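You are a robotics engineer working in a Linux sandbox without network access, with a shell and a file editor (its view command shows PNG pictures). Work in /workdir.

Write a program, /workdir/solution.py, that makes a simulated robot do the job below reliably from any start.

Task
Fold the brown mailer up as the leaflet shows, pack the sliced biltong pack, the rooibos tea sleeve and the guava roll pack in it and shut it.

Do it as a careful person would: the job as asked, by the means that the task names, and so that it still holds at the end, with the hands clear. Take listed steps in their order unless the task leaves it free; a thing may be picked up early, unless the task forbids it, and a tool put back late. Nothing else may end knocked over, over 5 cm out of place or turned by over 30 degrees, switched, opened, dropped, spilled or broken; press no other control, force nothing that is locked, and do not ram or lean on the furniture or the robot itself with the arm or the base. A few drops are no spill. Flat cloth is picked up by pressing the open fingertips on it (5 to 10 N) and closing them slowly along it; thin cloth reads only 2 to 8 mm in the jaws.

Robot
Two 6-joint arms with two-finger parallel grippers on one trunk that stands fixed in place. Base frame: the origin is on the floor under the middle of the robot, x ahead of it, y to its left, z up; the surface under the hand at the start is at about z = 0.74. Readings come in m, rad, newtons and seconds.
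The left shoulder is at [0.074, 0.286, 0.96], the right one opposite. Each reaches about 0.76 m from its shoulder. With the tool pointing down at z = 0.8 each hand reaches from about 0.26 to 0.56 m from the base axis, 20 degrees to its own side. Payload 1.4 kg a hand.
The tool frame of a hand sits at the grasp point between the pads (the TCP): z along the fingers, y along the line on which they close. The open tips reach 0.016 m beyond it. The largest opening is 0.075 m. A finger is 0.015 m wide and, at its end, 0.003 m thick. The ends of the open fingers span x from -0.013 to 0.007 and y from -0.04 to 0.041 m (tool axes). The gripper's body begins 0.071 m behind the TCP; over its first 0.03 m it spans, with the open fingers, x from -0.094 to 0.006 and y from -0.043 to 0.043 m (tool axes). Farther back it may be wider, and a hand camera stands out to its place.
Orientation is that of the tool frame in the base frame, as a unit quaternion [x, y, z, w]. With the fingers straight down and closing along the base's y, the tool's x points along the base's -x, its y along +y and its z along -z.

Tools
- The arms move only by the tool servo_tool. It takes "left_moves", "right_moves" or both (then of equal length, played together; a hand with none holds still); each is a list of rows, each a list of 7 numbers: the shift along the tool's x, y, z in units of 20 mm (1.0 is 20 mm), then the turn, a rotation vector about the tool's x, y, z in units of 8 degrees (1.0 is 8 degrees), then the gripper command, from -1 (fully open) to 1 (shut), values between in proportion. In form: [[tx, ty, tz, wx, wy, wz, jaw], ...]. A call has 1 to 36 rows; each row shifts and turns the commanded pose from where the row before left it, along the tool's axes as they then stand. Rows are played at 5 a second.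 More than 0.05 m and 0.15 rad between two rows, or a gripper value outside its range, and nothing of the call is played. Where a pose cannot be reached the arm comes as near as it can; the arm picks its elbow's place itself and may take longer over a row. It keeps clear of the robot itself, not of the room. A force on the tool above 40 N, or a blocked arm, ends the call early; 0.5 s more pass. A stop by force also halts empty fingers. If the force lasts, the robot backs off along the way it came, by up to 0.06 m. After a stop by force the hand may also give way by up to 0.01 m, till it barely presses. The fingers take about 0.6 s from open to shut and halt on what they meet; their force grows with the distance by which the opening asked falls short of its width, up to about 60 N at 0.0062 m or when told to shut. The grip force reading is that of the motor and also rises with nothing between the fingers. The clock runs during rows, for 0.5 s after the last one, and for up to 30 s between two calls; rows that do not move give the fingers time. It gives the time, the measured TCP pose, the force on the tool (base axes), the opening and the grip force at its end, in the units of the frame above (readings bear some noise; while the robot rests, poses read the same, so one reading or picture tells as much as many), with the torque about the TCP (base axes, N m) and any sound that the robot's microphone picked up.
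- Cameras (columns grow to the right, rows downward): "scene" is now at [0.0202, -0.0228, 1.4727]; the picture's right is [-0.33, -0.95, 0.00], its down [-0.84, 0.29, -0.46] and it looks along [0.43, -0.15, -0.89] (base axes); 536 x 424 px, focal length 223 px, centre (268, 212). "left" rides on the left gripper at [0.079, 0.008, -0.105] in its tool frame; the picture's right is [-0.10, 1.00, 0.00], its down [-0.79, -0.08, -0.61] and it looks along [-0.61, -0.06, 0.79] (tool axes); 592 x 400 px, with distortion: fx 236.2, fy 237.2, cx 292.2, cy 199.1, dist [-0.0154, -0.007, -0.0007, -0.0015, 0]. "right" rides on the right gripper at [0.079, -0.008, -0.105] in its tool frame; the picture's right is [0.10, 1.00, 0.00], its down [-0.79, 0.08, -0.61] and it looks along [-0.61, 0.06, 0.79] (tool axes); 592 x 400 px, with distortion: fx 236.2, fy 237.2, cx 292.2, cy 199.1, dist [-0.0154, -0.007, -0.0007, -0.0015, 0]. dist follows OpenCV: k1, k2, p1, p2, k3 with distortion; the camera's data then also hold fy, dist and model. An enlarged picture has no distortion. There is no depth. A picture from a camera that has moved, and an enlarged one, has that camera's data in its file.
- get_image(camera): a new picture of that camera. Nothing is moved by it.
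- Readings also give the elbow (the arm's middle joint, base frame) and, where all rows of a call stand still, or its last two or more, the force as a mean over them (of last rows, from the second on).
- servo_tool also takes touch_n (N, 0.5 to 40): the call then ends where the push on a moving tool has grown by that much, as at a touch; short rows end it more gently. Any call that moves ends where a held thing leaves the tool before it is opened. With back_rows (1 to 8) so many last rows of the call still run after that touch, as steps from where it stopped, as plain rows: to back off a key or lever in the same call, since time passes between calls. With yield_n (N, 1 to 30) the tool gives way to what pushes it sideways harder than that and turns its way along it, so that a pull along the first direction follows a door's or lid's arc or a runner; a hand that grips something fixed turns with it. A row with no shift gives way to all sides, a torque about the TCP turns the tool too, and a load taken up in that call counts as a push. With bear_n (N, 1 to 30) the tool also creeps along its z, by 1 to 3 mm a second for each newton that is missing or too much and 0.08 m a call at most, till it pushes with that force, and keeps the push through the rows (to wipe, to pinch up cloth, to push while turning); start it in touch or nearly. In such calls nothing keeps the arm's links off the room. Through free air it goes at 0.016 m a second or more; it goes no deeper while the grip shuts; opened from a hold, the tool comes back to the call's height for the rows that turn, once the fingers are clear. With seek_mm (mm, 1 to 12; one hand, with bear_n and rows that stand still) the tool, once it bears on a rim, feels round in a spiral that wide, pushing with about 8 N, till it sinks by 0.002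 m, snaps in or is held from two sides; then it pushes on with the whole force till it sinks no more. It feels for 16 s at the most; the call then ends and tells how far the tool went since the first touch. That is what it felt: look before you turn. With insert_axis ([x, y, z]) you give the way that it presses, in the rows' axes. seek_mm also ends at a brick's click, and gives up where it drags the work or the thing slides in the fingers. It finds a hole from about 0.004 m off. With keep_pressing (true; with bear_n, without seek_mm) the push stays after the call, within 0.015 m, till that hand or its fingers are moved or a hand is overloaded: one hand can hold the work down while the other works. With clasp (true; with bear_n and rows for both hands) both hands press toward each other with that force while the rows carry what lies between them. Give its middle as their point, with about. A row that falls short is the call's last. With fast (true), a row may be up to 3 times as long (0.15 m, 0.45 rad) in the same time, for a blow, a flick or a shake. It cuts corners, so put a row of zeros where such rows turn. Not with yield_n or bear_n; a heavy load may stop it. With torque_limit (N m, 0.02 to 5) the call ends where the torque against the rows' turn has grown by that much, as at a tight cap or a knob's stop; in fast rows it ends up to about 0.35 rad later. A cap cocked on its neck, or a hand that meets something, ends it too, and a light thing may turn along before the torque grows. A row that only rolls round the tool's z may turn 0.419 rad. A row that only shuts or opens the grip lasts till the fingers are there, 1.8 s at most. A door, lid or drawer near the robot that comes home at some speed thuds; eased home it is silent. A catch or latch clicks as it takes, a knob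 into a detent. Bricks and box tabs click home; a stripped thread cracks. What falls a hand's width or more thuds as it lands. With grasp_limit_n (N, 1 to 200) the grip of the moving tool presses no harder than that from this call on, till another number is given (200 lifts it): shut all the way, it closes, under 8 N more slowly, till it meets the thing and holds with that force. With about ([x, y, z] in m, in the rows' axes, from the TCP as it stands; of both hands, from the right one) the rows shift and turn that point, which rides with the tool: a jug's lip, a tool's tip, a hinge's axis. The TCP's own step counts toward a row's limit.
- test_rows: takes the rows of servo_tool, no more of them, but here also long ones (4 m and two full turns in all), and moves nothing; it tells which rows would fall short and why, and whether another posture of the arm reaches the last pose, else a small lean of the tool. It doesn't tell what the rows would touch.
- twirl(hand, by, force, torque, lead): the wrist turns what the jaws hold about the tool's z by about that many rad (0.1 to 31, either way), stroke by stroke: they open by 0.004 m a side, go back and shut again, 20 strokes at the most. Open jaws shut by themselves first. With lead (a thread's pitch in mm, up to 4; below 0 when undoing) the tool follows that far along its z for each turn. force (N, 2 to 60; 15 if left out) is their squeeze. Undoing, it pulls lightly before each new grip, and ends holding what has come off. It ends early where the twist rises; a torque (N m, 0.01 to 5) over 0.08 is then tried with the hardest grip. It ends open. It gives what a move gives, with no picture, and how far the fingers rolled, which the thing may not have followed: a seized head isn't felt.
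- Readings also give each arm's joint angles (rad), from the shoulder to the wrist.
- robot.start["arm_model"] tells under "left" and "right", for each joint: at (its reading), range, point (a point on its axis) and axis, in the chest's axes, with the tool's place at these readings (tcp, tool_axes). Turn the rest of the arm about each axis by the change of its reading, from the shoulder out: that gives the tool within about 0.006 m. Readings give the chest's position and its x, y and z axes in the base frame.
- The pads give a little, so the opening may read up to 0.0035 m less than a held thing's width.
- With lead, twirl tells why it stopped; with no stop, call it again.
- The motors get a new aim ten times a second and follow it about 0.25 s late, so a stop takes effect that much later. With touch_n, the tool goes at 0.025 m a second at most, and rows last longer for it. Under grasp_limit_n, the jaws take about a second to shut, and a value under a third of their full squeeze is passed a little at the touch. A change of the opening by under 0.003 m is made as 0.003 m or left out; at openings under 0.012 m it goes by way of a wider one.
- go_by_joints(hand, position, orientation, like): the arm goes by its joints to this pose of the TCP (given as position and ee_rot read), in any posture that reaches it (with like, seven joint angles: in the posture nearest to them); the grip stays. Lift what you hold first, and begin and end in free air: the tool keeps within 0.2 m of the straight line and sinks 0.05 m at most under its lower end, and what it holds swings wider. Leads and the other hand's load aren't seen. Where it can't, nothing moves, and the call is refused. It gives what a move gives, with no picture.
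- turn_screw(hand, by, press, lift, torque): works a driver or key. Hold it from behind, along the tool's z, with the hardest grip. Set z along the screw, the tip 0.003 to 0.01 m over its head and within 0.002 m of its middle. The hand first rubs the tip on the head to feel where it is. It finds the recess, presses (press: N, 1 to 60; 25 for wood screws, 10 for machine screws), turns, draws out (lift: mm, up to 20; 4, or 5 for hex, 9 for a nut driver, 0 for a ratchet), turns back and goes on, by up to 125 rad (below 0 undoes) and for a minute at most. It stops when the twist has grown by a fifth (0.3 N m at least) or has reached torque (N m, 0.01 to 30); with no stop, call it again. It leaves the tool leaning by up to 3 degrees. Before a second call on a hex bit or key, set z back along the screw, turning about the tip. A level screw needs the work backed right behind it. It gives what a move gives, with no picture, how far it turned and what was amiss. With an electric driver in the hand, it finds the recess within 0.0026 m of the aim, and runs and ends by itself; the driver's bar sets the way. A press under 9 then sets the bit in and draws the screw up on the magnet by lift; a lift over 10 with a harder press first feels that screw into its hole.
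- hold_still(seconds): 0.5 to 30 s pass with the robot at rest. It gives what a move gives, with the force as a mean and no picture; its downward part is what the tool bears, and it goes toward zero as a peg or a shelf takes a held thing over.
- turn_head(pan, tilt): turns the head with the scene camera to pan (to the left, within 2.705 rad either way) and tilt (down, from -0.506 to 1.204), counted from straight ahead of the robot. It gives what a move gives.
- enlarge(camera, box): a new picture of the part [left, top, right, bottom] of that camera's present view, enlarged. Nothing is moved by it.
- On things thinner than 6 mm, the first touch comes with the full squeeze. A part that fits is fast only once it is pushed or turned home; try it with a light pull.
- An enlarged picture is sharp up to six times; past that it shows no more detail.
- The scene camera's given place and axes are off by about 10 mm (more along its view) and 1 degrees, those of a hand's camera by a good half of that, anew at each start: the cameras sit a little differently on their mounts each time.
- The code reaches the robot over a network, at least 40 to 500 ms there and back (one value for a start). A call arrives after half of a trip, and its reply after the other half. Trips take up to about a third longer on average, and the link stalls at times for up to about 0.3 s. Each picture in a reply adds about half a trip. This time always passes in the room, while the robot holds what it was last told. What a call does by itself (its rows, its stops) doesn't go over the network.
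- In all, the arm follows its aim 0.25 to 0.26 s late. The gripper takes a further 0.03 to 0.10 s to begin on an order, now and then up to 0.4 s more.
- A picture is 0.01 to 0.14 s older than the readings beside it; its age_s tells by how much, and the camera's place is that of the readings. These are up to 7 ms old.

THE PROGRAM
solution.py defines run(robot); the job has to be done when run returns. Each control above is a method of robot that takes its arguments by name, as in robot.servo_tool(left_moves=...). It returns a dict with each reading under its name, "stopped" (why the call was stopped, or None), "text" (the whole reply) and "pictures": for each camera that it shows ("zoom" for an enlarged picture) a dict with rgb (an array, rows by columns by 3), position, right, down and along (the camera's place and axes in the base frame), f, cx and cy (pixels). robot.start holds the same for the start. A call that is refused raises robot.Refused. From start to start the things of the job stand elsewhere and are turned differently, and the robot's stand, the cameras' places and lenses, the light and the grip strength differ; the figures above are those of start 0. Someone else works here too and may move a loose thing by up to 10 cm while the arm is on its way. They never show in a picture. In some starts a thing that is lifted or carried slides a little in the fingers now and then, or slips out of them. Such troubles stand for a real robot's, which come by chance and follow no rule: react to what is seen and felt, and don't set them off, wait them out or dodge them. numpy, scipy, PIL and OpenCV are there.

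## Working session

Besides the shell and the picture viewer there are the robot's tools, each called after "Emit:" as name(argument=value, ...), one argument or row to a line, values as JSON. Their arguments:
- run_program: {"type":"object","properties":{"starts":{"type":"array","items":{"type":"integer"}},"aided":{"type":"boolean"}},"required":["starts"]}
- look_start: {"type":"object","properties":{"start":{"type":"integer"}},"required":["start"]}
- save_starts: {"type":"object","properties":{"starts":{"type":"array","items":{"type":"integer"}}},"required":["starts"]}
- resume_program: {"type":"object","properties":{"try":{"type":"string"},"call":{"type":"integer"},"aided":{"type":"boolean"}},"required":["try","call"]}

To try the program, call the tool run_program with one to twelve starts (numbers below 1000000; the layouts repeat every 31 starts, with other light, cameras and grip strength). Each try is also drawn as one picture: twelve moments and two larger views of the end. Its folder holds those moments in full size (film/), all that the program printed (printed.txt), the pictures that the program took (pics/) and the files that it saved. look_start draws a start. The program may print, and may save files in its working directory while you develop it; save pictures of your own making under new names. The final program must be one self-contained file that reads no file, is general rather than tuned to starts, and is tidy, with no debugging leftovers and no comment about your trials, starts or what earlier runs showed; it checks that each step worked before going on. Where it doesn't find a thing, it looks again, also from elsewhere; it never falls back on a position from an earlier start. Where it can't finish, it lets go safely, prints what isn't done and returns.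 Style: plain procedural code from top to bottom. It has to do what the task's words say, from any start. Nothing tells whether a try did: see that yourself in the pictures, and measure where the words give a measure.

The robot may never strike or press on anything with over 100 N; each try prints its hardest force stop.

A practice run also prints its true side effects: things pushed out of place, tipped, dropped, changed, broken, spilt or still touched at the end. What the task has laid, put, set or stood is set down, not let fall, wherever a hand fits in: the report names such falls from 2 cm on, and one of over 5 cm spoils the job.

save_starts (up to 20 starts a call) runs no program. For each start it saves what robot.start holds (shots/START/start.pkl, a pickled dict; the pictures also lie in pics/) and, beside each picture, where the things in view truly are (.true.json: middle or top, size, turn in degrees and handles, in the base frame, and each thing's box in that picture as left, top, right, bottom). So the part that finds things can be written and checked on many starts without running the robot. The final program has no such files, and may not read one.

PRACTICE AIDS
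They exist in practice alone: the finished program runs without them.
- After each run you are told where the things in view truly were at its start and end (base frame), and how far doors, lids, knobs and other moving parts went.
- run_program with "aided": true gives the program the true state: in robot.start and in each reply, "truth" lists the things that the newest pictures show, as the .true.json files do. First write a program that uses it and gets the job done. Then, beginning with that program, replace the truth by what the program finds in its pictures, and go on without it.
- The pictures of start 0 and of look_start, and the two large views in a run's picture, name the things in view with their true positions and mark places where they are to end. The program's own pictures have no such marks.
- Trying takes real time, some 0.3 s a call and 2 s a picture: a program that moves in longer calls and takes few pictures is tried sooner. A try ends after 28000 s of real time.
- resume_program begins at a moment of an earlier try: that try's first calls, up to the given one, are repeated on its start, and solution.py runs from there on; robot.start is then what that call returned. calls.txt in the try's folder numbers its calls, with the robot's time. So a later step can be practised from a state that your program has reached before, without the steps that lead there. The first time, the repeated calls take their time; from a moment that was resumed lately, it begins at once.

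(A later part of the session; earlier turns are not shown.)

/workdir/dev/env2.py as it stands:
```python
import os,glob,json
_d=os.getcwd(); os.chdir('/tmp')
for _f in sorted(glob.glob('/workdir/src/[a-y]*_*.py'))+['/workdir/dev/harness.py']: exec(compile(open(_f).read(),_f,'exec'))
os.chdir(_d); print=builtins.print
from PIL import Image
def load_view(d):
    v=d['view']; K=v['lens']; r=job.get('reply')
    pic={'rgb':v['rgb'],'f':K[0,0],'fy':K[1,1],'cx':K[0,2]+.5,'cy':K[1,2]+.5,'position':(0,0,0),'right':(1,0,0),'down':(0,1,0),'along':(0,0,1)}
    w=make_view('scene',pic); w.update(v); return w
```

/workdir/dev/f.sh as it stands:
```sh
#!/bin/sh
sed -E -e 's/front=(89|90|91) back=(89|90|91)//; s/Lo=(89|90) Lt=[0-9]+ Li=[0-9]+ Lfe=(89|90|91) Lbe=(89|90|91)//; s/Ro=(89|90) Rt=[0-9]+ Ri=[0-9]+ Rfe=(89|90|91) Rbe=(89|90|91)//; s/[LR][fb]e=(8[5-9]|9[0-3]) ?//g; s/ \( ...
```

```bash
cd /workdir; cat src/e_fold.py
```

```text
# ---------------------------------------------------------------- poses at the box

def shaped(angles):
    """The panels' frames in the box's frame, with some creases at other angles than they now are."""
    return panel_frames({**the_box(), 'x': 0, 'y': 0, 'yaw': 0, **angles})


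def at_box(point, lean=(0, 0), width=0.0, finger=0, push=(0, 0, 0), camera=270):
    """A waypoint in the box's frame.  With the usual camera bearing, finger is -1 on the right and 1 on the left."""
    return aim(point, lean, camera, width, finger, push, box_frame(the_box()))


def outward(hand):
    return 90 - 90 * SIDE[hand]


def inward(hand):
    return 90 + 90 * SIDE[hand]


def reaching(y):
    """How far a hand leans forward to reach so far back on the blank."""
    return np.interp(the_box()['x'] + y, (405, 495, 560), (0, 14, 32))


def holding(hand, x, y, push):
    """Shut fingers pressing the card down."""
    return at_box((x, y, THICK), (-22 * SIDE[hand], np.interp(the_box()['x'] + y, (440, 500, 560), (2, 8, 22))), push=push)


def settle(hand, waypoint):
    """Go to a waypoint and, if the hand comes to rest off it, aim beyond it; gives what was aimed at."""
    aimed = waypoint
    move({hand: [aimed]}, 100)
    for _ in range(2):
        miss = change_of(hand_pose(hand), waypoint[0])
        if not 3 < np.linalg.norm(miss[:3]) < 15:
            break
        print('   settle', miss)
        aimed = (nudged(aimed[0], 0.7 * miss),) + aimed[1:]
        move({hand: [aimed]}, 100)
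    return aimed


def pinch(hand, ready):
    move({hand: [eased(settle(hand, ready), width=0)]}, 100, grasp_limit_n=200)
    T('pinched', [hand])


def grip(hand, ready, depth=55, height=100):
    """Come along the fingers to a pose and shut them hard."""
    go_to({hand: eased(ready, depth)}, height)
    move({hand: [eased(ready, depth)]}, 100)
    pinch(hand, ready)


def let_go(hand, width=36, depth=55):
    move({hand: [eased(here(hand), width=width)] * 2 + [eased(here(hand), depth, width=width)]}, 100)


# ---------------------------------------------------------------- starting the creases

def pad_on_edge(hand, crease, panel, point, angle, gap, push):
    """The pad of the open hand's outer finger at the end of a panel; the push is along the panel, off it and down."""
    s = SIDE[hand]
    frame = shaped({crease: angle})[panel]
    tip = apply(frame, (s * (point[0] + gap), point[1], -THICK / 2))
    force = -s * push[0] * frame[:3, 0] + push[1] * frame[:3, 2] - vec(0, 0, push[2])
    return at_box(tip, (-9 * s, reaching(point[1])), 45, -s, force)


def lift_edge(hand, crease, panel, point, resists, press, top):
    """Raise a flat panel by the friction of a pad pressed against its end; tells whether the pad kept its hold."""
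    s, other = SIDE[hand], OTHER[hand]

    def pad(angle, gap, *push):
        return pad_on_edge(hand, crease, panel, point, angle, gap, push or (0, 0, 0))
    held = holding(other, -45 * s, point[1], (s * press / 2, 0, -12))
    go_to({other: held, hand: pad(0, 8)}, 90)
    move({other: [eased(held, up=8), eased(held, up=2), held],
          hand: [eased(pad(0, 9), up=12), eased(pad(0, 9), up=5), pad(0, 9, 0, 0, 6)]}, 100)
    T('down', [hand])
    felt_top(hand, 0, -s); felt_top(other, THICK)
    move({hand: [pad(0, -3, press, 0, 7.5), pad(0, -3, press + 1, 0, 5), pad(0, -3, press, 0, 0)]}, 20)
    T('pressed', [hand])
    move({hand: [pad(angle, -3, press, resists * min(1, angle / 10), 0) for angle in np.linspace(0, top, 7)[1:]]}, 35)
    T('lifted', [hand])
    held_on = s * miss_at_box(hand)[0] > -8
    move({hand: [pad(top, 0), pad(0.8 * top, 18)]}, 80)
    return held_on


def miss_at_box(hand):
    """How far a hand is from where it was sent, in the box's axes."""
    return (hand_pose(hand) - here(hand)[0])[:3, 3] @ box_frame(the_box())[:3, :3]


def felt_top(hand, height, finger=0):
    """Update the belief from a fingertip that rests on something of known height."""
    def tip(mean):
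        return apply(true_pose(hand, read_joints(hand), mean), (0, finger * read_width(hand) / 2, 16))[2]
    mean, spread = job['mean'], job['spread']
    slopes = np.array([(tip(mean + 0.01 * e) - tip(mean)) * 100 for e in np.eye(len(mean))])
    print('   felt', hand, round(tip(mean) - height, 1), 'sd', round(np.sqrt(slopes @ spread @ slopes), 1))
    spread = spread + np.diag(np.isin(np.arange(len(mean)), PART[hand].start + 8) * 2.0 ** 2)
    gain = spread @ slopes / (slopes @ spread @ slopes + 1)
    job['mean'] = mean + gain * (height - tip(mean))
    job['spread'] = spread - np.outer(gain, slopes @ spread)


def behind_edge(hand, panel, point, angles, gap=0.0, force=0.0):
    """Shut fingertips under the end of a raised panel or, once that is steep, against its outer face."""
    s = SIDE[hand]
    frame = shaped(angles)[panel]
    slope = 90 + np.degrees(np.arctan2(-frame[0, 0], s * frame[2, 0]))
    steep = max(slope, 55)
    tip = (apply(frame, (s * point[0], point[1], -THICK / 2))
           - np.interp(slope, (15, 90), (9, 15)) * vec(s * cos(steep), 0, sin(steep))
           + (3 + gap) * vec(s * sin(steep), 0, -cos(steep)))
    tip[2] = max(tip[2], 2.5)
    lean = np.interp(slope, (20, 90, 170), (32, 20, 10))
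    forward_lean = max(reaching(point[1]), np.interp(slope, (20, 60), (0, 22)) if the_box()['back'] > 45 else 0)
    return at_box(tip, (-s * lean, forward_lean), push=force * (frame[:3, 2] - vec(s * max(0, cos(slope)), 0, 0)))


def crease_back_ear(hand):
    """Lay a back ear over onto its wall, so that it stands up when let go."""
    ear = hand + ' back ear'
    insist(lambda: lift_edge(hand, ear, ear, (157, 90), 1.5, 4.6, 60), f'the {ear} could not be lifted')
    T('let go'); expect({ear: 17}, 7); look(hand)
    start = the_box()[ear]

    def behind(angle, gap=0.0, force=0.0):
        return behind_edge(hand, ear, (157, 90), {ear: angle}, gap, force)
    ready = behind(start, 12)
    move({hand: [eased(ready, 15), eased(ready, 5)]}, 100)
    move({hand: [ready] + [behind(angle, 0, min(2, (angle - start) / 10)) for angle in np.linspace(start, 178, 10)]
          + [behind(178, 0, 3)]}, 70)
    move({hand: [behind(angle) for angle in (165, 135, 105)] + [eased(behind(85, 10), up=25)]}, 150)
    expect({ear: 90}, 8)
    T(ear); look(hand)


def start_side(hand):
    insist(lambda: lift_edge(hand, hand + ' top', hand + ' inner', (253.6, 0), 1.9, 5.5, 60),
           f'the {hand} side could not be lifted')
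    T('side'); expect({hand + ' top': 12}, 5); expect({hand + ' inner': 3}, 2); look(hand)


# ---------------------------------------------------------------- the front wall

def on_back_ear(hand, angle, slant, width=0.0, moment=0.0, down=0.0):
    """A firm grip on a back ear with the wall at some angle; the fingers lean by that angle less the slant."""
    lean = angle - slant
    spot = apply(shaped({'back': angle})['back'], (SIDE[hand] * 100, 61.5 + 38, 29))
    frame, width, push = at_box(spot + 12 * vec(0, sin(lean), -cos(lean)), (0, lean), width, push=(0, 0, -down))
    push[3:] = box_frame(the_box())[:3, 0] * (moment + down * (spot[1] - 61.5) / 1000)
    return frame, width, push


def turn_back_wall(hand, slant, end, down=(0, 0)):
    start = the_box()['back']
    move({hand: [on_back_ear(hand, start + (end - start) * part, slant, 0, min(0.3, part), np.interp(part, (0, 1), down))
                 for part in np.linspace(0, 1, 6)[1:]]}, 60)
    expect({'back': end}, 2); T('turned', HANDS); SH(-70)


def behind_front(angle, gap=0.0, force=0.0):
    """The right hand's shut fingertips under the front wall's edge or, once that is steep, against its outer face."""
    frame = shaped({'front': angle})['front']
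    steep = max(angle, 58)
    tip = (apply(frame, (25, -133, -THICK / 2)) - np.interp(angle, (15, 90), (11, 15)) * vec(0, -cos(steep), sin(steep))
           + (3 + gap) * vec(0, -sin(steep), -cos(steep)))
    return at_box(tip, (-22, np.interp(angle, (30, 90, 170), (30, 10, 0))), camera=outward('right'),
                  push=force * (frame[:3, 2] + vec(0, max(0, cos(angle)), 0)))


def crease_front_wall():
    """Press the front wall down over the floor and keep it there a while, so that it stands up when let go."""
    held = at_box((0, 25, THICK), (-20, 25), push=(0, 0, -14))
    go_to({'right': held}, 100)
    move({'right': [eased(held, up=15), eased(held, up=2), held]}, 100)
    grip('left', on_back_ear('left', 0, -8, 36))
    turn_back_wall('left', -8, 46)
    move({'left': [on_back_ear('left', 20, -8)] * 2, 'right': [held, eased(held, 60)]}, 80); T('back', HANDS)
    expect({'x': FX, 'y': FY, 'yaw': -90, 'back': 20}, 3)
    move({'left': [on_back_ear('left', 20, -8)]}, 80); T('carried', ['left']); SH(-20)
    let_go('left'); T('rest'); SH(-20)
    def under(y, force=0.0):
        return at_box((25, y, 11), (-22, np.interp(y, (-140, -116), (22, 32))), camera=outward('right'), push=(0, force, 0))
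    held = holding('left', -25, -15, (0, -2, -14))
    go_to({'right': under(-140), 'left': held}, 90)
    move({'right': [eased(under(-140), up=15), under(-140), under(-116)]}, 100); T('under', ['right']); SH(-20)
    move({'left': [eased(holding('left', -25, -10, (0, 0, 0)), up=32), eased(held, up=2), held],
          'right': [under(-116), under(-116, 2), under(-116, 3)]}, 60); T('held', HANDS); SH(-20)
    move({'right': [behind_front(angle, 0, 4) for angle in np.linspace(35, 85, 5)] + [behind_front(60), behind_front(35, 5)]}, 70); T('stage 1', HANDS); SH(-20)
    expect({'front': 34, 'back': 13}, 5); may_have_slid(8, 2); look()
    held = holding('left', -25, 42, (0, -2, -14))
    move({'left': [eased(here('left'), up=10), eased(held, up=10), held]}, 100)
    move({'right': [behind_front(angle, 0, min(4.3, (angle - 40) / 10)) for angle in np.linspace(40, 150, 9)]
          + [behind_front(152, 0, 8), at_box((25, -13, 31), (-22, 0), push=(0, 4, -20), camera=outward('right'))]}, 60); T('stage 2', HANDS); SH(-20)
    for _ in range(HOLD):
        call('hold_still', seconds=30); T('hold')
    move({'right': [behind_front(angle) for angle in (150, 130, 105)] + [eased(behind_front(80, 10), up=25)]}, 120); T('front'); SH(-20)
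    expect({'front': 96}, 7); expect({hand + ' front ear': -45 for hand in HANDS}, 10); look('right')
FX, FY, HOLD = 455, 30, 2


def on_front_wall(hand, angle, width=0.0, down=0.0):
    """A firm grip on the front wall."""
    s = SIDE[hand]
    return at_box((s * 45, -61.5 - 34 * cos(angle), 34 * sin(angle)), (-32 * s, 90 - angle), width,
                  push=(0, 0, -down), camera=outward(hand))


def round_front_ear(hand, angle, gap=0.0, force=0.0):
    """The open hand's far finger on the outer face of a front ear."""
    s, ear = SIDE[hand], hand + ' front ear'
    frame = shaped({ear: angle})[ear]
    tip = apply(frame, (s * 142, -85, -THICK / 2 - gap - np.interp(angle, (0, 90, 170), (8, 4, 0))))
    return at_box(tip, (-32 * s, 0), 70, s, force * frame[:3, 2], inward(hand))


def take_front_wall(hand):
    grip(hand, on_front_wall(hand, the_box()['front'], 36), depth=60)
    move({hand: [on_front_wall(hand, 91, down=12)]}, 60)
    expect({'front': 90}, 2)


def crease_front_ear(hand):
    """While the other hand holds the front wall, swing its ear round and pinch the two together."""
    s, ear = SIDE[hand], hand + ' front ear'
    start = the_box()[ear]
    ready = round_front_ear(hand, start, 18)
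    go_to({hand: ready}, 100)
    move({hand: [eased(ready, up=70), ready]}, 100)
    move({hand: [round_front_ear(hand, angle, 0, 1.7) for angle in np.linspace(start, 165, 10)]}, 70); T('swept', HANDS); SH(-90, 50)
    move({hand: [round_front_ear(hand, angle, 4) for angle in (145, 125, 100, 75)]
          + [eased(round_front_ear(hand, 70, 8), up=70)]}, 120)
    expect({ear: 88}, 6); T(ear); look(hand)


def fold_front_ears():
    take_front_wall('right')
    move({'left': [eased(here('left'), 90)]}, 150)
    crease_front_ear('left')
    take_front_wall('left')
    let_go('right', depth=70); look()
    crease_front_ear('right')
    expect({'x': NX, 'y': NY, 'yaw': -90}, 3)
    move({'right': [own_side('right', 380, 230, 130)]}, 250, by_joints=True)
    move({'left': [on_front_wall('left', 91), on_front_wall('left', 91), on_front_wall('left', 91, down=8)]}, 100); T('carried'); look('right')
NX, NY = 350, 0


# ---------------------------------------------------------------- the back wall and the sides

def raise_back_wall():
    """Turn the back wall upright hand over hand by its ears; the left hand is left holding it and the box."""
    start = the_box()['back']
    grip('right', on_back_ear('right', start, start, 36))
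    turn_back_wall('right', start, 49, (0, 6))
    let_go('left', depth=70); T('left off'); look('left')
    grip('left', on_back_ear('left', the_box()['back'], 53, 36))
    let_go('right')
    turn_back_wall('left', 53, 90, (6, 3))
    carry_back()
def carry_back():
    expect({'x': 395, 'y': 0, 'yaw': -90}, 3)
    move({'right': [own_side('right', 330, 230, 130)]}, 250, by_joints=True)
    move({'left': [on_back_ear('left', 90, 53, 0, 0.2), on_back_ear('left', 90, 53, 0, 0.2), on_back_ear('left', 90, 53, 0, 0.3, 12)]}, 80)
    expect({'lid': -5}, 3); T('carried'); look('right')


def on_side(hand, outer, bend, width=0.0, force=0.0):
    """The leading finger on the outer face of a side's inner wall, with the side raised and its end bent over."""
    s = SIDE[hand]
    frame = shaped({hand + ' outer': outer, hand + ' top': bend * 0.65, hand + ' inner': bend * 0.35})[hand + ' inner']
    tip = apply(frame, (s * 230, -4, -THICK / 2 - np.interp(outer + bend, (70, 100, 180), (7, 4, 0))))
    lean = np.interp(outer + bend, (70, 130, 180, 240), (28, 18, 10, 0))
    return at_box(tip, (-s * lean, 22), width, s, force * frame[:3, 2])


def astride(hand, height, width, down=0):
    """One finger on either face of a rolled side; low down, the palm bears on the side's top."""
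    return at_box((SIDE[hand] * 99.7, 2, height), (0, 29), width, push=(0, 0, -down))


def roll(hand):
    s = SIDE[hand]
    outer, top, inner = (f'{hand} {name}' for name in ('outer', 'top', 'inner'))
    start = the_box()

    def behind(angle, gap=0.0, force=0.0):
        return behind_edge(hand, inner, (253.6 - 3 * force, 0), {outer: angle, top: start[top] + 14 * force,
                                                                 inner: start[inner] + 8 * force}, gap, force)
    ready = behind(start[outer], 12)
    go_to({hand: eased(ready, 15)}, 100)
    move({hand: [eased(ready, 15), eased(ready, 5)]}, 100)
    way = [ready, behind(start[outer]), behind(start[outer] + 1, 0, 0.6)]
    way += [behind(start[outer] + angle, 0, 1.2) for angle in (6, 14, 22)]
    way += [on_side(hand, angle, 42, width, 1.2) for angle, width in ((36, 16), (50, 36), (64, 56), (78, 70))]
    move({hand: way}, 70); T('raised', [hand])
    way = [on_side(hand, 90, 42, 70, 1.8)]
    way += [on_side(hand, 90, bend, width, 2.8) for bend, width in
            ((52, 70), (70, 70), (90, 68), (110, 66), (130, 52), (145, 42), (158, 38))]
    move({hand: way + [at_box((s * 93, 2, 13), (0, 29), 38)]}, 70); T('rolled', HANDS)
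    move({hand: [astride(hand, 13, 0)] * 7}, 60, grasp_limit_n=50); T('squeezed', [hand])
    for attempt in range(3):
        move({hand: [astride(hand, 13, 14)] * 4}, 60); T('eased', [hand])
        move({hand: [astride(hand, 13, 0)] * 7}, 60, grasp_limit_n=14); T('light', [hand]); print(job['reply'][hand + '_gripper_force'])
        move({hand: [astride(hand, 6, 0, 8), astride(hand, 6, 0, 20), astride(hand, 6, 0, 20)]}, 30); T('slid', [hand])
        if job['clicks']:
            break
    move({hand: [astride(hand, 8, 0, 8)]}, 60)
    expect({outer: 90, top: 83, inner: 97}, 1)


def fold_sides():
    roll('right')
    let_go('left'); T('left off', HANDS); expect({'lid': 0}, 3); look('left')
    roll('left')
    move({hand: [astride(hand, 12, 0), astride(hand, 12, 24), astride(hand, 12, 24)] for hand in HANDS}, 60)

    def on_top(hand, height, width=0, down=0):
        return at_box((SIDE[hand] * 97.5, -12, height), (0, 20), width, push=(0, 0, -down))
    move({hand: [on_top(hand, 95, 24), on_top(hand, 92), on_top(hand, 92), on_top(hand, 78), on_top(hand, 76, 0, 17)]
          for hand in HANDS}, 80, grasp_limit_n=200); T('tops', HANDS)
    move({hand: [on_top(hand, 78), on_top(hand, 110)] for hand in HANDS}, 100); T('free', HANDS)
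    expect({f'{hand} {name}': angle for hand in HANDS for name, angle in
            (('top', 93), ('inner', 87), ('front ear', 90), ('back ear', 90))} | {'front': 90, 'back': 90}, 0.5)
    move({hand: [eased(at_box((SIDE[hand] * 270, -40, 130), camera=270))] for hand in HANDS}, 150)
    look(*HANDS)
```

```bash
cd /workdir; cat src/f_pack.py src/g_lid.py dev/harness.py
```

```text
# ---------------------------------------------------------------- packing

def holds(hand, name):
    return abs(read_width(hand) - PACKS[name][1] + 1) < 5


def take_pack(name):
    """Grip a pack by its long sides and lift it; gives the hand, or None if it has not got it."""
    put_aside([name], 170)
    hand = look_down(name, grasp_at)
    ready = grasp_at(hand, job['spots'][name])
    move({hand: [eased(ready, up=30), ready]}, 60)
    move({hand: [eased(ready, width=0)] * 8}, 60, grasp_limit_n=15); T('gripped', [hand]); PK()
    if holds(hand, name) and move({hand: [eased(ready, up=30, width=0)]}, 60, again=False) and holds(hand, name):
        return hand
    move({hand: [eased(here(hand), width=75)] * 2 + [eased(ready, 55)]}, 60)
    return None


def in_box(hand, x, z, width=0.0, down=0.0):
    """A hand with a pack over the box, x out from its middle; it leans to the front to keep the wrist off the lid."""
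    frame = box_frame(the_box()) @ pose((SIDE[hand] * x, 9, 0), turn(10, 0, 0))
    return on_pack(frame, outward(hand), z, width, down)


def lay_in(hand, name, height):
    """Carry the held pack over the side of the box and set it down at that height; tells whether it got there."""
    def carried(way, speed, **options):
        return move({hand: way}, speed, again=False, **options) and holds(hand, name)
    if not carried([in_box(hand, 290, 38)], 150, by_joints=True):
        return False
    look()
    if not carried([in_box(hand, x, z) for x, z in ((210, 38), (200, 102), (0, 102), (0, height + 18))], 80):
        return False
    T('over', [hand]); PK()
    move({hand: [in_box(hand, 0, height + 7, down=4)] * 2 + [in_box(hand, 0, height + 6)]}, 40); T('down', [hand]); PK()
    loose = PACKS[name][1] + 8
    move({hand: [in_box(hand, 0, height + 6, loose)] * 4 + [in_box(hand, 0, 105, loose)]}, 80); T('out', [hand]); PK()
    return True


def pack():
    height = THICK
    for name in PACKS:
        for _ in range(4):
            hand = take_pack(name)
            if hand and lay_in(hand, name, height):
                break
        else:
            raise GiveUp(f'the {name} could not be packed')
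        keep(photo(hand), 'in')
        del job['spots'][name]
        height += PACKS[name][2]
        move({hand: [in_box(hand, 290, 120, 75)]}, 150)


# ---------------------------------------------------------------- the lid

def on_flap(hand, lid, flap, width=0.0, down=0.0):
    """A firm grip on the end of the tuck flap, the hand lying in the flap's plane; down pushes along the lid."""
    s = SIDE[hand]
    frames = shaped({'lid': lid, 'flap': flap})
    axes = frames['flap'][:3, :3] @ turn(-90, 0, 0) @ turn(0, 53 * s, 0) @ turn(0, 0, outward(hand) + 180) @ FLIP
    tool = pose(apply(frames['flap'], (s * 36, 296, 0)), axes) @ pose((0, 0, -16))
    box = box_frame(the_box())
    return box @ tool, float(width), np.r_[-down * box[:3, :3] @ frames['lid'][:3, 1], 0, 0, 0]


def twisting(waypoint, moment, shear=(0, 0, 0)):
    """A waypoint that also pushes with a moment about the box's X and a force in the box's axes."""
    axes = box_frame(the_box())[:3, :3]
    return waypoint[0], waypoint[1], waypoint[2] + np.r_[axes @ vec(*shear), axes[:, 0] * moment]


def round_wing(hand, angle, gap=0.0, force=0.0):
    """Shut fingertips on the outer face of a lid's wing."""
    s, wing = SIDE[hand], hand + ' wing'
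    frame = shaped({wing: angle})[wing]
    tip = apply(frame, (s * 140, 207, -THICK / 2 - gap - np.interp(angle, (0, 90, 170), (8, 7, 3))))
    return at_box(tip, (-32 * s, np.interp(angle, (0, 90), (5, 26))), push=force * frame[:3, 2], camera=outward(hand))


def beside_lid(hand):
    return at_box((SIDE[hand] * 190, -50, 220), (-40 * SIDE[hand], 10), 40, camera=outward(hand))


def take_flap(hand):
    box = the_box()
    ready = on_flap(hand, box['lid'], box['flap'], 40)
    move({hand: [beside_lid(hand), eased(ready, 55)]}, 250, by_joints=True)
    pinch(hand, ready)
    move({hand: [on_flap(hand, 0, 0, down=8)]}, 60)
    expect({'lid': 0, 'flap': 0}, 2)


def crease_wing(hand):
    """While the other hand holds the lid, swing a wing round onto it, so that it stands square when let go."""
    wing = hand + ' wing'
    start = the_box()[wing]
    ready = round_wing(hand, start, 16)
    move({hand: [eased(beside_lid(hand), width=0), eased(ready, 70)]}, 250, by_joints=True)
    move({hand: [eased(ready, 70), ready]}, 100); SH(-60, 30, (0, 40, 170), 520)
    move({hand: [round_wing(hand, angle, 0, 2.8) for angle in np.linspace(start, 175, 11)] + [round_wing(hand, 180, 0, 4)]}, 70); T('swept', HANDS); SH(-90, 30, (0, 40, 170), 520)
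    if WHOLD: call('hold_still', seconds=WHOLD)
    move({hand: [round_wing(hand, angle, 4) for angle in (145, 125, 100, 75)] + [eased(round_wing(hand, 70, 8), 70)]}, 120)
    expect({wing: 94}, 8); T(wing)


def stand_square(hand):
    """Bring the lid forward and upright again, so that a box that has tipped back stands on its floor."""
    move({hand: [on_flap(hand, 10, 0, down=4), on_flap(hand, 0, 0, down=6)]}, 60); T('square', [hand])


def fold_wings():
    take_flap('right'); T('flap held', HANDS)
    crease_wing('left')
    stand_square('right')
    take_flap('left'); T('flap held', HANDS); SH(-90, 30, (0, 40, 170), 520)
    let_go('right', 40, 60)
    crease_wing('right')
    stand_square('left')


def bend_flap():
    """With the flap in the left hand, bend it forward, then bring the lid half way down."""
    def held(lid, flap, down, moment, shear):
        return twisting(on_flap('left', lid, flap, 0, down), moment, shear * vec(0, cos(lid), sin(lid)))
    weight = at_box((100, -42, 76), (-35, 0), push=(0, 0, -12), camera=outward('right'))
    move({'right': [eased(weight, 90)]}, 250, by_joints=True)
    move({'right': [eased(weight, up=20), eased(weight, up=3), weight]}, 80); T('weight', HANDS)
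    move({'left': [held(-10, 15, 6, 0.15, 2.5), held(-20, 45, 6, 0.15, 3.5), held(-25, 75, 6, 0.15, 3.8), held(-27, 106, 6, 0.15, 3.8)]}, 60)
    T('bent', ['left']); SH(-170, 15, (0, 0, 150), 520)
    move({'left': [held(-14, 80, 6, 0.1, 1.5), held(0, 56, 6, 0, -0.5)]}, 100)
    move({'right': [eased(weight, up=15), eased(weight, 90)]}, 100)
    move({'left': [held(15, 48, 6, 0, -2), held(28, 40, 6, 0, -2.4), held(42, 30, 5, -0.1, -4)]}, 60)
    T('forward', ['left']); SH(-170, 15, (0, 0, 150), 520)
    move({'left': [held(20, 52, 3, 0, 0), on_flap('left', 20, 52, 40), on_flap('left', 20, 52, 40)]}, 80)
    move({'left': [eased(here('left'), 50)]}, 100); T('off', ['left'])
    expect({'lid': 15, 'flap': 53}, 5); look('left')


def on_lid(lid, force=0.0):
    """The right hand's shut fingertips on the lid's outer face."""
    frame = shaped({'lid': lid})['lid']
    return at_box(apply(frame, (0, 134.4 + 92, -THICK / 2)), (-20, 10), push=force * frame[:3, 2], camera=outward('right'))


def over_corner(lid, flap, lever, push=(0, 0, 0)):
    """The right hand astride the crease between lid and flap, one fingertip on the flap and one on the lid."""
    frames = shaped({'lid': lid, 'flap': flap})
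    reach = min(62, np.sqrt(72 ** 2 - (lever * sin(flap)) ** 2) - lever * cos(flap))
    front = apply(frames['flap'], (-35, 253.7 + lever, -THICK / 2))
    span = apply(frames['lid'], (-35, 253.7 - reach, -THICK / 2)) - front
    lean = max(np.interp(lid, (15, 40), (12, -5)), np.degrees(np.arctan2(span[2], span[1])))
    return twisting(aim((0, 0, 0), (-32, 0), outward('right'), np.linalg.norm(span), 1,
                        frame=box_frame(the_box()) @ pose(front, turn(lean, 0, 0))), 0, push)


def behind_box(gap=0.0, force=0.0):
    """The left hand's shut fingertips as a stop behind the box."""
    return at_box((-38, 61.5 + THICK / 2 + 4 + gap, 45), (52, -16), push=(0, -force, 0), camera=outward('left'))


def tuck_flap():
    """Bend the flap in behind the front wall while the lid comes down, and press the lid home."""
    box = the_box()
    ready = over_corner(box['lid'], box['flap'], 55)
    move({'left': [beside_lid('left'), at_box((-170, 85, 80), (48, -5), camera=outward('left'))], 'right': [beside_lid('right'), eased(ready, up=30)]}, 250, by_joints=True); T('over', HANDS)
    move({'right': [eased(ready, up=8), over_corner(28, 64, 55, (0, 0.5, -1.5)), over_corner(36, 76, 53, (0, 1.5, -1.5))]}, 50); T('half', HANDS); SH(-170, 15, (0, 0, 150), 520)
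    move({'left': [eased(behind_box(12), 30), behind_box()]}, 100); T('stop', HANDS); SH(-170, 15, (0, 0, 150), 520)
    move({'right': [over_corner(42, 96, 50, (0, 3, -2)), over_corner(46, 114, 46, (0, 3.5, -3))], 'left': [behind_box(0, 1), behind_box(0, 1.5)]}, 30); T('pushed', HANDS); SH(-170, 15, (0, 0, 150), 520)
    move({'right': [over_corner(56, 114, 45, (0, 3.5, -4))]}, 30); T('edge', HANDS)
    move({'right': [over_corner(66, 112, 40, (0, 3, -6)), over_corner(72, 106, 27, (0, 1.5, -7)), over_corner(78, 100, 14, (0, 0, -8))]}, 30); T('in', HANDS); SH(-170, 15, (0, 0, 150), 520)
    ready = eased(on_lid(70), up=25)
    move({'left': [behind_box(0, 0), behind_box(15), behind_box(15)], 'right': [over_corner(74, 104, 14), eased(over_corner(74, 104, 14), up=35), ready]}, 80); T('opened', HANDS)
    move({'right': [ready, on_lid(72), on_lid(80, 3), on_lid(90, 4), on_lid(90, 12)]}, 60); T('shut', HANDS); SH(-170, 15, (0, 0, 150), 520)
    move({'right': [on_lid(90), eased(on_lid(90), up=60)], 'left': [behind_box(20), eased(behind_box(20), 60)]}, 60); T('free', HANDS); SH(-170, 15, (0, 0, 150), 520)
WHOLD = 3


# ======== development harness
import builtins, pickle, os, sys
np.set_printoptions(precision=1, suppress=True, linewidth=220)
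_log = open('log.txt', 'w')
def print(*a, **k): builtins.print(*a, file=_log, flush=True, **k)
_call, _observe, _move, _make_view = call, observe, move, make_view
TRACK = []
TN = {'front wall': 'front', 'back wall': 'back', 'lid': 'lid', 'tuck flap': 'flap'}
for _h in HANDS: TN.update({f'{_h} {a}': f'{_h} {b}' for a, b in (('outer wall', 'outer'), ('wall top', 'top'), ('inner wall', 'inner'), ('front ear',) * 2, ('back ear',) * 2, ('lid wing', 'wing'))})
def true_box(things=None):
    T = {t['name']: t for t in (things or job.get('truth', []))}; box = job.setdefault('tbox', {k: 0. for k in BOX_KEYS}); m = T.get('brown mailer')
    for n, k in TN.items():
        if 'brown mailer ' + n in T: box[k] = T['brown mailer ' + n]['now']
    if m:
        box.update(x=m['centre'][0] * 1000, y=m['centre'][1] * 1000, yaw=m['yaw']); job['ttilt'] = (m['tilt'], round(m['centre'][2] * 1000 - 741))
        A = [(0, 0)]; B = [m['centre'][:2]]
        for n, k in TN.items():
            t = T.get('brown mailer ' + n)
            if t and 'pivot' in t and PANELS[k][0] == 'floor': A.append(PANELS[k][1]); B.append(t['pivot'][:2])
        if len(A) > 3:
            A = np.array(A) @ [1, 1j]; B = np.array(B) @ [1000, 1000j]; e = ((B - B.mean()) * (A - A.mean()).conj()).sum(); box['yaw'] = np.degrees(np.angle(e))
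    return dict(box)
def call(name, **k):
    r = _call(name, **k); job['n'] = job.get('n', 0) + 1
    if 'truth' in r: job['truth'] = r['truth']; true_box()
    if name == 'servo_tool':
        extra = [l for l in r['text'].split('\n') if l and not l.startswith(('left_', 'right_', 'clock', 'chest', 'head', 'stops so', 'stopped in')) and 'joints allow' not in l]
        if r['stopped'] or extra: print(f'  ![{job["n"]}]', r['stopped'], extra)
    return r
def move(ways, *a, **k):
    for h, w in ways.items():
        m = min(joints_for(h, p[0])[1] for p in w)
        if m < 1.5: print(f'  IK [{job.get("n",0)+1}]', h, round(m, 1), min((joints_for(h, p[0]) for p in w), key=lambda t: t[1])[0])
    ok = _move(ways, *a, **k)
    for h in ways: TRACK.append((job['n'], h, job[h]['q'], job[h]['aim'], job[h]['drag'], job[h]['sent'], job[h]['push'], read_joints(h), job['reply'][h + '_contact_force'], job['reply'][h + '_moment']))
    return ok
def overlay(view, camera, box, scale=1):
    im = cv2.resize(view['rgb'], None, fx=scale, fy=scale, interpolation=cv2.INTER_CUBIC)
    for u, v in view['edges'][0]: cv2.circle(im, (int((u + .5) * scale), int((v + .5) * scale)), 0, (0, 255, 0), -1)
    for u, v in silhouette(view, camera, box)[2]: cv2.circle(im, (int((u + .5) * scale), int((v + .5) * scale)), 0 if scale < 1.5 else 1, (255, 0, 0), -1)
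    return im
def observe(view, *a, **k):
    pickle.dump({'view': {n: view[n] for n in ('source', 'rgb', 'lens', 'given', 'q') if n in view}, 'mean': job['mean'], 'spread': job['spread'], 'tbox': dict(job.get('tbox', {}))}, open(f'obs{job["n"]:03d}.pkl', 'wb'))
    ok = _observe(view, *a, **k); c, b, hits, ch, sd = view['fit']
    print(f'  obs[{job["n"]}] {view["source"][0]} {"ok" if ok else "BAD"} {hits}/{len(view["edges"][0])} cam{ch[:6]} box{ch[6:9]}', ' '.join(f'{short(n)}={b[n]:.0f}' for n, s in zip(CREASES, sd[9:]) if s > 1.5))
    cv2.imwrite(f'obs{job["n"]:03d}.jpg', overlay(view, c, b)[..., ::-1])
    return ok
def short(n): return n if ' ' not in n else n[0].upper() + ''.join(w[0] for w in n.split()[1:])
def T(tag='', hands=()):
    b = true_box(); o = f'[{job.get("n")}] {tag} ({b["x"]:.0f},{b["y"]:.0f},{b["yaw"]:.1f})' + (f' tilt{job["ttilt"]}' if job.get('ttilt', (0, 0))[0] else '') + ' ' + ' '.join(f'{short(n)}={b[n]:.0f}' for n in CREASES if abs(b[n]) >= 1.5)
    F = np.linalg.inv(box_frame(b if b['x'] else the_box()))
    for h in hands:
        o += f' | {h[0]} tip{apply(F @ hand_pose(h), (0, 0, 16))} e{F[:3, :3] @ (hand_pose(h) - true_pose(h, job[h]["q"]))[:3, 3]} F{F[:3, :3] @ vec(*job["reply"][h + "_contact_force"])} w{read_width(h):.1f}'
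    print(o); return b
def use_truth(place=True, creases=True):
    b = true_box()
    if place: expect({k: b[k] for k in ('x', 'y')}, 0.4); expect({'yaw': b['yaw']}, 0.2)
    if creases: expect({k: b[k] for k in CREASES}, 0.2)
def checkpoint(tag=''):
    pickle.dump({k: v for k, v in job.items() if k not in ('robot', 'reply')}, open(f'state{job["n"]:03d}.pkl', 'wb')); print(f'== checkpoint {job["n"]} {tag} t={job["reply"]["clock"]:.0f}')
def begin(robot):
    job.clear(); job.update(robot=robot, reply=robot.start, n=0)
    if 'STATE' in globals():
        import base64; job.update(pickle.loads(base64.b64decode(STATE)))
        if 'left_position' not in robot.start: job['reply'] = robot.hold_still(seconds=0.5); job['n'] += 1
        return True
    job['truth'] = robot.start.get('truth', []); first_belief()
    for h in HANDS: take_over(h)
    return False
def zoom(point=None, half=70):
    b = the_box(); c = job['scene']; p = vec(b['x'], b['y'], 40) if point is None else apply(box_frame(b), point)
    (u, v), _ = project(c, c['given'], p); hh = half * 424 / 536; u = np.clip(u, half, 536 - half); v = np.clip(v, hh, 424 - hh)
    return call('enlarge', camera='scene', box=[int(u - half), int(v - hh), int(u + half), int(v + hh)])['pictures']['zoom']
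def SH(*a, **k): pass
def stepwise():
    """play every multi-waypoint move one waypoint at a time, with a report"""
    global move
    whole = move
    def move(ways, *a, **k):
        n = max(map(len, ways.values())); ok = True
        if n < 4 or k.get('grasp_limit_n'): return whole(ways, *a, **k)
        for i in range(n):
            ok = whole({h: [w[min(i, len(w) - 1)]] for h, w in ways.items()}, *a, **k); T(f'.{i}', list(ways))
            if not ok: break
        return ok
def keep(view, tag):
    pickle.dump({'view': {n: view[n] for n in ('source', 'rgb', 'lens', 'given', 'q') if n in view}, 'mean': job['mean'], 'truth': job.get('truth')}, open(f'{tag}{job["n"]:03d}.pkl', 'wb')); return view
def ERR(tag=''):
    b, t = the_box(), true_box(); print(f'  ERR {tag}', vec(*[wrap(b[k] - t[k]) for k in ('x', 'y', 'yaw')]), ' '.join(f'{short(n)}:{b[n]:.0f}/{t[n]:.0f}' for n in CREASES if abs(b[n] - t[n]) > 4))
def PK():
    F = np.linalg.inv(box_frame(true_box()))
    print('     ', ' '.join(f"{t['name'][:3]}{apply(F, room_point(t['centre']))} {wrap(t['yaw'] - true_box()['yaw'], 180):.0f}/{t.get('tilt', 0):.0f}" for t in job.get('truth', []) if t['name'] in PACKS))

_ERR = ERR
def ERR(tag=''):
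    _ERR(tag); b, t = the_box(), true_box()
    if job.get('truth') and globals().get('STRICT', 1) and any(abs(b[n] - t[n]) > 25 for n in CREASES): raise GiveUp('dev: belief is off')
```

```bash
cd /workdir; cat dev/lg.sh dev/log.sh dev/L.py dev/g2.py; W=230 dev/lg.sh 069_start20 "checkpoint.* pack" 70; echo ------; W=230 dev/lg.sh 069_start0 "checkpoint.* pack" 70
```

```text
#!/bin/bash
# lg.sh RUN [from-checkpoint-tag] [lines]: compact log
/workdir/dev/log.sh $1 | /workdir/dev/f.sh | { if [ -n "$2" ]; then sed -n "/$2/,\$p"; else cat; fi; } | sed -E 's/cam\[[^]]*\] //; s/np.float64//g' | cut -c1-${W:-190} | head -${3:-70}
#!/bin/sh
d=$(ls -d /workdir/runs/${1}* | tail -1); cat $(find $d -name log.txt | head -1)
import sys
exec(open('/workdir/dev/env2.py').read()); exec(open('/workdir/dev/sim.py').read())
for _f in sys.argv[1].split(','): exec(open(f'/workdir/dev/{_f}.py').read())
exec(sys.argv[2])
if 's' in globals() and hasattr(s,'save'): s.save()
def tray(x=395,y=0,**k):
    return local(x=x,y=y,tray=1,packs={n:(x,y,90) for n in PACKS_SIM},**k)
def lid_state(x=405,**k):
    s=local(x=x,y=0,tray=1,packs={n:(x,0,90) for n in PACKS_SIM} if k.pop('full',1) else {},sets={'left wing':93,'right wing':93},**k); take_flap('left'); return s
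== checkpoint 237 pack t=535
 obs[238] s ok 1232/1703 box[ 0. 0. -0.] 
 ERR [-8.9 4. -0.7] 
[241] pinched (401,-2,-91.4) | r tip[ 32.3 57.3 233.3] e[-0.2 -1.6 -2.4] F[1.3 1.7 0.9] w2.1
[242] flap held (401,-2,-91.4) | l tip[-302.9 -18.5 118.5] e[ 0.7 -2.7 0.3] F[0.8 1.7 0.4] w72.9 | r tip[ 33.5 50.8 231.4] e[ 0.9 -0.2 -4.4] F[-0.3 2.8 9. ] w2.1
[245] swept (402,-2,-92.0) flap=2 Lw=172 | l tip[-54.2 46.6 148.2] e[-6. 0.3 1.3] F[-2.5 -7.6 0.4] w0.0 | r tip[ 33.1 53.6 231.5] e[ 0.9 3.1 -4.2] F[0.9 1.5 2.9] w2.1
[247] left wing (402,-2,-92.0) flap=2 Lw=100 
[248] square (402,-2,-92.0) Lw=100 | r tip[ 33. 49.9 231.6] e[ 1. -0.5 -4.2] F[ 2.6 -3.7 2.7] w2.1
[251] pinched (402,-2,-92.0) Lw=100 | l tip[-40.5 49.3 233.7] e[-0.5 -0.6 -2.3] F[-1.1 0.6 2.6] w2.1
[252] flap held (402,-2,-92.0) Lw=100 | l tip[-41.2 49. 231. ] e[-1.1 -0.9 -4.8] F[-0.5 1.1 9.1] w2.1 | r tip[ 33. 49.4 231.5] e[ 1. -0.9 -4.3] F[ 2. -2.1 4.1] w2.1
[256] swept (402,-3,-91.3) tilt(1, 1) flap=2 Lw=100 Rw=172 | l tip[-41.6 53. 231.2] e[-1.1 2.5 -4.6] F[-0.7 0.1 7.2] w2.1 | r tip[ 45.6 47. 145.9] e[ 5.7 0.8 -0.8] F[ 2.6 -6.7 -0.5] w0.0
[258] right wing (403,-3,-91.0) Lw=100 Rw=100
[259] square (403,-3,-91.0) Lw=100 Rw=100 | l tip[-42.2 48.2 232.2] e[-2.1 -1.4 -3.6] F[-0.8 -4.3 3.2] w2.1
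[261] weight (403,-3,-90.9) Lw=100 Rw=100 | l tip[-41.6 48.3 232.1] e[-1.5 -1.3 -3.8] F[-0.5 -1.9 3.7] w2.1 | r tip[ 97.2 -60.5 74.1] e[ 2.4 -6. -1.8] F[ 0.3 0.5 14.3] w0.0
[262] bent (404,-3,-92.0) lid=-15 flap=101 Lw=100 Rw=100 | l tip[-42.7 55.9 188.9] e[-1.6 -4.8 0.1] F[-2.2 -3.1 8.3] w2.1
[265] forward (403,-3,-91.0) lid=42 flap=30 Lw=100 Rw=100 | l tip[-43.9 -73. 171.1] e[-2.4 -2.8 -4. ] F[-0.5 -0.3 6.5] w2.1
[267] off (404,-4,-91.0) lid=19 flap=48 Lw=100 Rw=100 | l tip[-82.5 -62.5 208.2] e[-0.3 -2. 0.1] F[ 1.7 0.8 -1.4] w40.1
 obs[269] s ok 871/1155 box[ 2.6 -2. 0. ] lid=20 flap=49 Lw=94 Rw=94
 obs[269] l BAD 188/586 box[-0.2 -0. -0. ] flap=49 Lw=94 Rw=95
 ERR [-9.3 4. -0.6] Lt:93/88 Lw:94/100 Rw:94/100
== checkpoint 269 s_lid t=608
[270] over (404,-4,-91.0) lid=15 flap=50 Lw=100 Rw=100 | l tip[-173. 77.9 79.8] e[ 0. 0.5 -0.1] F[ 0.5 -2.7 1.4] w0.0 | r tip[-41.7 -3.4 243.8] e[-2.7 1.4 2.2] F[ 4.2 -4.1 -2. ] w73.1
[271] half (404,-4,-91.4) lid=24 flap=51 Lw=100 Rw=100 | l tip[-174. 77.6 81.2] e[-0.4 1.5 1.2] F[ 0.1 -2.7 -0.3] w0.0 | r tip[-38.9 -21.1 164.3] e[ 0.1 9.7 14.2] F[ 2.1 -2.7 5.7] w73.7
[272] stop (404,-4,-91.4) lid=23 flap=51 Lw=100 Rw=100 | l tip[-43.5 58.2 40.5] e[-1.9 0.6 -4.5] F[-0. 4.1 -1. ] w0.0 | r tip[-39.1 -21. 164.4] e[-0.1 9.8 14.2] F[ 0.6 -2. 6.1] w73.7
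[273] pushed (399,-2,-92.7) lid=5 flap=91 Lw=100 Rw=100 | l tip[-42.4 60. 41.2] e[-1.3 -1.7 -3.8] F[-0.9 2.8 0.9] w0.0 | r tip[-44.3 13.6 143.6] e[-7.1 27.6 28.7] F[ 1.7 -0.4 8.3] w65.1
[274] edge (398,-1,-93.4) lid=14 flap=92 Lw=100 Rw=100 | l tip[-42.6 59. 40.9] e[-1.7 -3.3 -4.1] F[-2.2 4.3 1. ] w0.0 | r tip[-44.5 7.2 137.3] e[-8.5 26.5 34.7] F[ 3.5 -2.4 13.4] w65.1
[275] in (396,1,-95.1) lid=11 flap=102 Lw=100 Rw=100 | l tip[-42.1 60.1 41.1] e[-1.2 -3.1 -3.9] F[-0.6 5. 0.2] w0.0 | r tip[-45.8 6.8 123.7] e[-12.7 33.9 37.1] F[ 6.8 -4.4 17.6] w63.8
[276] opened (351,-47,-95.6) tilt(11, 20) lid=8 flap=103 Lw=100 Rw=100 | l tip[-95.1 115.6 46.1] e[-0.3 -2.3 1.2] F[ 0.6 -3.8 1.5] w0.0 | r tip[-65.8 16.6 139.7] e[-15.5 2.8 7.7] F[-3.7 2.2 -0.2] w63.2
[277] shut (355,-34,-104.5) tilt(36, 52) front=90 back=85 lid=57 flap=103 Lw=100 Rw=100 | l tip[-98.3 99.1 46.1] e[ 0. -2.1 1.1] F[ 1.6 -3.2 0.8] w0.0 | r tip[-55.7 31.6 109.4] e[-18.5 29.9 33.3] F[ 5.5 0.6 21.1] w63.2
[278] free (348,-53,-96.3) tilt(12, 22) front=90 back=88 lid=11 flap=103 Lw=100 Rw=100 | l tip[-147.9 132.1 81.9] e[ 2.6 -2.4 1.9] F[ 0.6 -5.1 0.6] w0.0 | r tip[-68.1 16.2 139.4] e[-12.1 6.1 3.9] F[-1.8 0.9 -1.2] w63.2
== checkpoint 278 tuck_flap t=633
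[278] end (348,-53,-96.3) tilt(12, 22) front=90 back=88 lid=11 flap=103 Lw=100 Rw=100
 sli[-4.6 32.7 32. ] 0/12 roo[-18.9 34.1 47. ] 0/12 gua[-27.5 39.2 63. ] 0/12
------
== checkpoint 230 pack t=489
 obs[231] s ok 1096/1718 box[-0. 0. 0.] 
 ERR [-7.6 -6.1 0.2] Lt:93/86 Li:87/93 Rt:93/87 Ri:87/92
 settle [-0.6 1.1 -4. 0. 0.4 -0.1]
[235] pinched (400,4,-90.0) lid=-2 | r tip[ 42.5 60.9 235.1] e[1.5 0.2 2.2] F[ 0.6 -0.2 2.7] w2.0
[236] flap held (400,4,-90.0) | l tip[-296.1 -15.8 118.1] e[-2.4 -1.4 -0. ] F[ 0.9 2.1 -0.1] w72.9 | r tip[ 43.5 56. 233.8] e[ 1.6 1.5 -2. ] F[0.5 0.7 7.6] w2.0
[239] swept (399,5,-90.4) tilt(1, 2) flap=4 Lw=172 | l tip[-45.1 52.9 148.7] e[-7.3 2.3 1.7] F[-1.4 -4. -0.5] w0.0 | r tip[ 44.1 61. 233.5] e[ 1.6 5.1 -2.4] F[0.3 1.3 4.4] w2.0
[241] left wing (399,5,-90.0) lid=-2 flap=4 Lw=99 
[242] square (399,5,-90.0) Lw=99 | r tip[ 44.4 56. 234. ] e[ 1.5 0.6 -1.8] F[ 1.9 -4.5 3.6] w2.0
[245] pinched (399,5,-90.0) Lw=99 | l tip[-31.4 55.2 234.7] e[-2.3 0. -1.2] F[-1.3 1.3 1.3] w2.0
[246] flap held (399,5,-90.0) Lw=99 | l tip[-32.4 55. 232.2] e[-3.2 -0.1 -3.6] F[0. 0.9 9.5] w2.0 | r tip[ 45.2 55.4 233.8] e[ 2.3 0.1 -2. ] F[ 1.3 -3.5 3.8] w2.0
[250] swept (399,4,-89.6) tilt(1, 2) flap=4 Lw=99 Rw=172 | l tip[-33. 59.9 231.8] e[-3.1 4.4 -4. ] F[-0.3 0.3 8.5] w2.0 | r tip[ 56.6 52.6 148. ] e[6.1 1.8 1.1] F[ 1.4 -5.6 -0.4] w0.0
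[252] right wing (399,4,-90.0) flap=4 Lw=99 Rw=100
[253] square (399,4,-90.0) Lw=99 Rw=100 | l tip[-33.6 53.7 233. ] e[-3.4 -1.3 -2.9] F[-1.7 -2.1 5.4] w2.0
[255] weight (399,4,-89.8) Lw=99 Rw=100 | l tip[-33.6 54.2 233.3] e[-3.6 -1. -2.6] F[-0.5 -3. 4. ] w2.0 | r tip[112.3 -55.1 70.4] e[ 5.9 -6.2 -5.3] F[ 1.7 -1.2 12.1] w0.0
[256] bent (401,4,-91.0) lid=-15 flap=101 Lw=99 Rw=100 | l tip[-34.5 60.4 188.9] e[-3.3 -4.6 0.1] F[-2.5 -3.4 9.5] w2.0
[259] forward (400,4,-90.0) lid=40 flap=32 Lw=99 Rw=100 | l tip[-33.2 -68.8 173.6] e[-3.5 -2.7 -2.4] F[ 0.9 -0.3 6.7] w2.0
[261] off (400,3,-90.0) lid=18 flap=49 Lw=99 Rw=100 | l tip[-71.9 -57.4 210.7] e[-1.3 -1.6 1.7] F[ 1.8 1.2 -1.5] w40.2
 obs[263] s ok 868/1061 box[ 0.8 -1.1 -0.1] lid=20 flap=48 Lw=95 Rw=94
 obs[263] l BAD 72/527 box[-0.1 0. 0. ] Lw=95 Rw=101
 ERR [-6.8 -6.2 0.1] Lt:93/86 Li:87/94 Lw:95/99 Rt:93/87 Ri:87/93 Rw:94/100
== checkpoint 263 s_lid t=558
[264] over (401,3,-90.0) lid=15 flap=51 Lw=99 Rw=100 | l tip[-164.9 72.7 79.2] e[-0.8 -4.1 -0.7] F[-0.2 -2.4 -0.7] w0.0 | r tip[-28.1 -1. 244.4] e[ 0.8 -0. 0.5] F[ 3.2 -3.8 -1.5] w72.5
[265] half (401,3,-90.1) lid=32 flap=83 Lw=99 Rw=100 | l tip[-165.3 72.7 79.2] e[-1.1 -3.8 -0.7] F[ 0.3 -3.4 -0.5] w0.0 | r tip[-28.8 -26.7 153.1] e[0. 2.3 2.2] F[-0.3 0.3 2.7] w72.9
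[266] stop (401,3,-90.1) lid=31 flap=84 Lw=99 Rw=100 | l tip[-34.9 58.6 43.7] e[-2.9 -0.4 -1.3] F[ 0.3 4.9 -1.5] w0.0 | r tip[-28.6 -26.6 152.8] e[0.1 2.4 1.9] F[-0.4 -0.8 2.5] w72.9
 ![267] stopped in row 9 (right hand): the held thing left the tool
[268] pushed (400,3,-89.9) lid=38 flap=114 Lw=99 Rw=100 | l tip[-34. 55.8 43.3] e[-2.1 -4. -1.7] F[-1.1 -0.7 1.6] w0.0 | r tip[-28.2 -13.2 124.6] e[0.8 3.4 9.6] F[ 1.1 -3. 9.1] w61.6
[269] edge (400,3,-89.9) lid=47 flap=114 Lw=99 Rw=100 | l tip[-34. 56. 43.3] e[-2.1 -4. -1.7] F[-2.3 -0.7 1.3] w0.0 | r tip[-28.6 -20.5 113.6] e[ 0.3 2. 11.2] F[ 0.3 -3.7 10.7] w62.0
[270] in (401,3,-89.8) lid=74 flap=109 Lw=99 Rw=99 | l tip[-33.7 55.1 43.4] e[-1.9 -3.8 -1.6] F[-1.8 -1. 0.9] w0.0 | r tip[-29.7 -32.5 90.7] e[-0.9 0.6 4.3] F[ 3.5 -6.3 11. ] w61.6
[271] opened (419,-7,-87.0) lid=63 flap=67 Lw=99 Rw=99 | l tip[-39.6 56.3 45. ] e[-0.5 -1.8 -0. ] F[-0.3 -3.8 1.1] w0.0 | r tip[-12.3 -49.1 133.7] e[-5.6 0.8 1.4] F[-2.2 1.1 0.9] w0.0
[272] shut (419,-7,-87.0) lid=87 flap=46 Lw=99 Rw=99 | l tip[-39.6 56.3 45. ] e[-0.5 -1.8 -0. ] F[-0.4 -2.1 0.6] w0.0 | r tip[ -8.2 -54.8 80.3] e[-1.4 1.1 4.4] F[ 0.2 -0.2 17.6] w0.0
[273] free (419,-7,-87.0) lid=61 flap=54 Lw=99 Rw=99 | l tip[-83.5 76. 79.2] e[ 1.2 -3.6 -0.8] F[-0.4 -4. -0.3] w0.0 | r tip[ -5.5 -52.4 134.4] e[ 1. 3.3 -1.4] F[ 1.1 -0.6 -0.4] w0.0
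== checkpoint 273 tuck_flap t=584
[273] end (419,-7,-87.0) lid=61 flap=54 Lw=99 Rw=99
 sli[-2.8 4.2 11. ] -1/0 roo[ 1.1 0.9 29. ] 1/0 gua[-1.1 -0.9 46. ] 1/0
```

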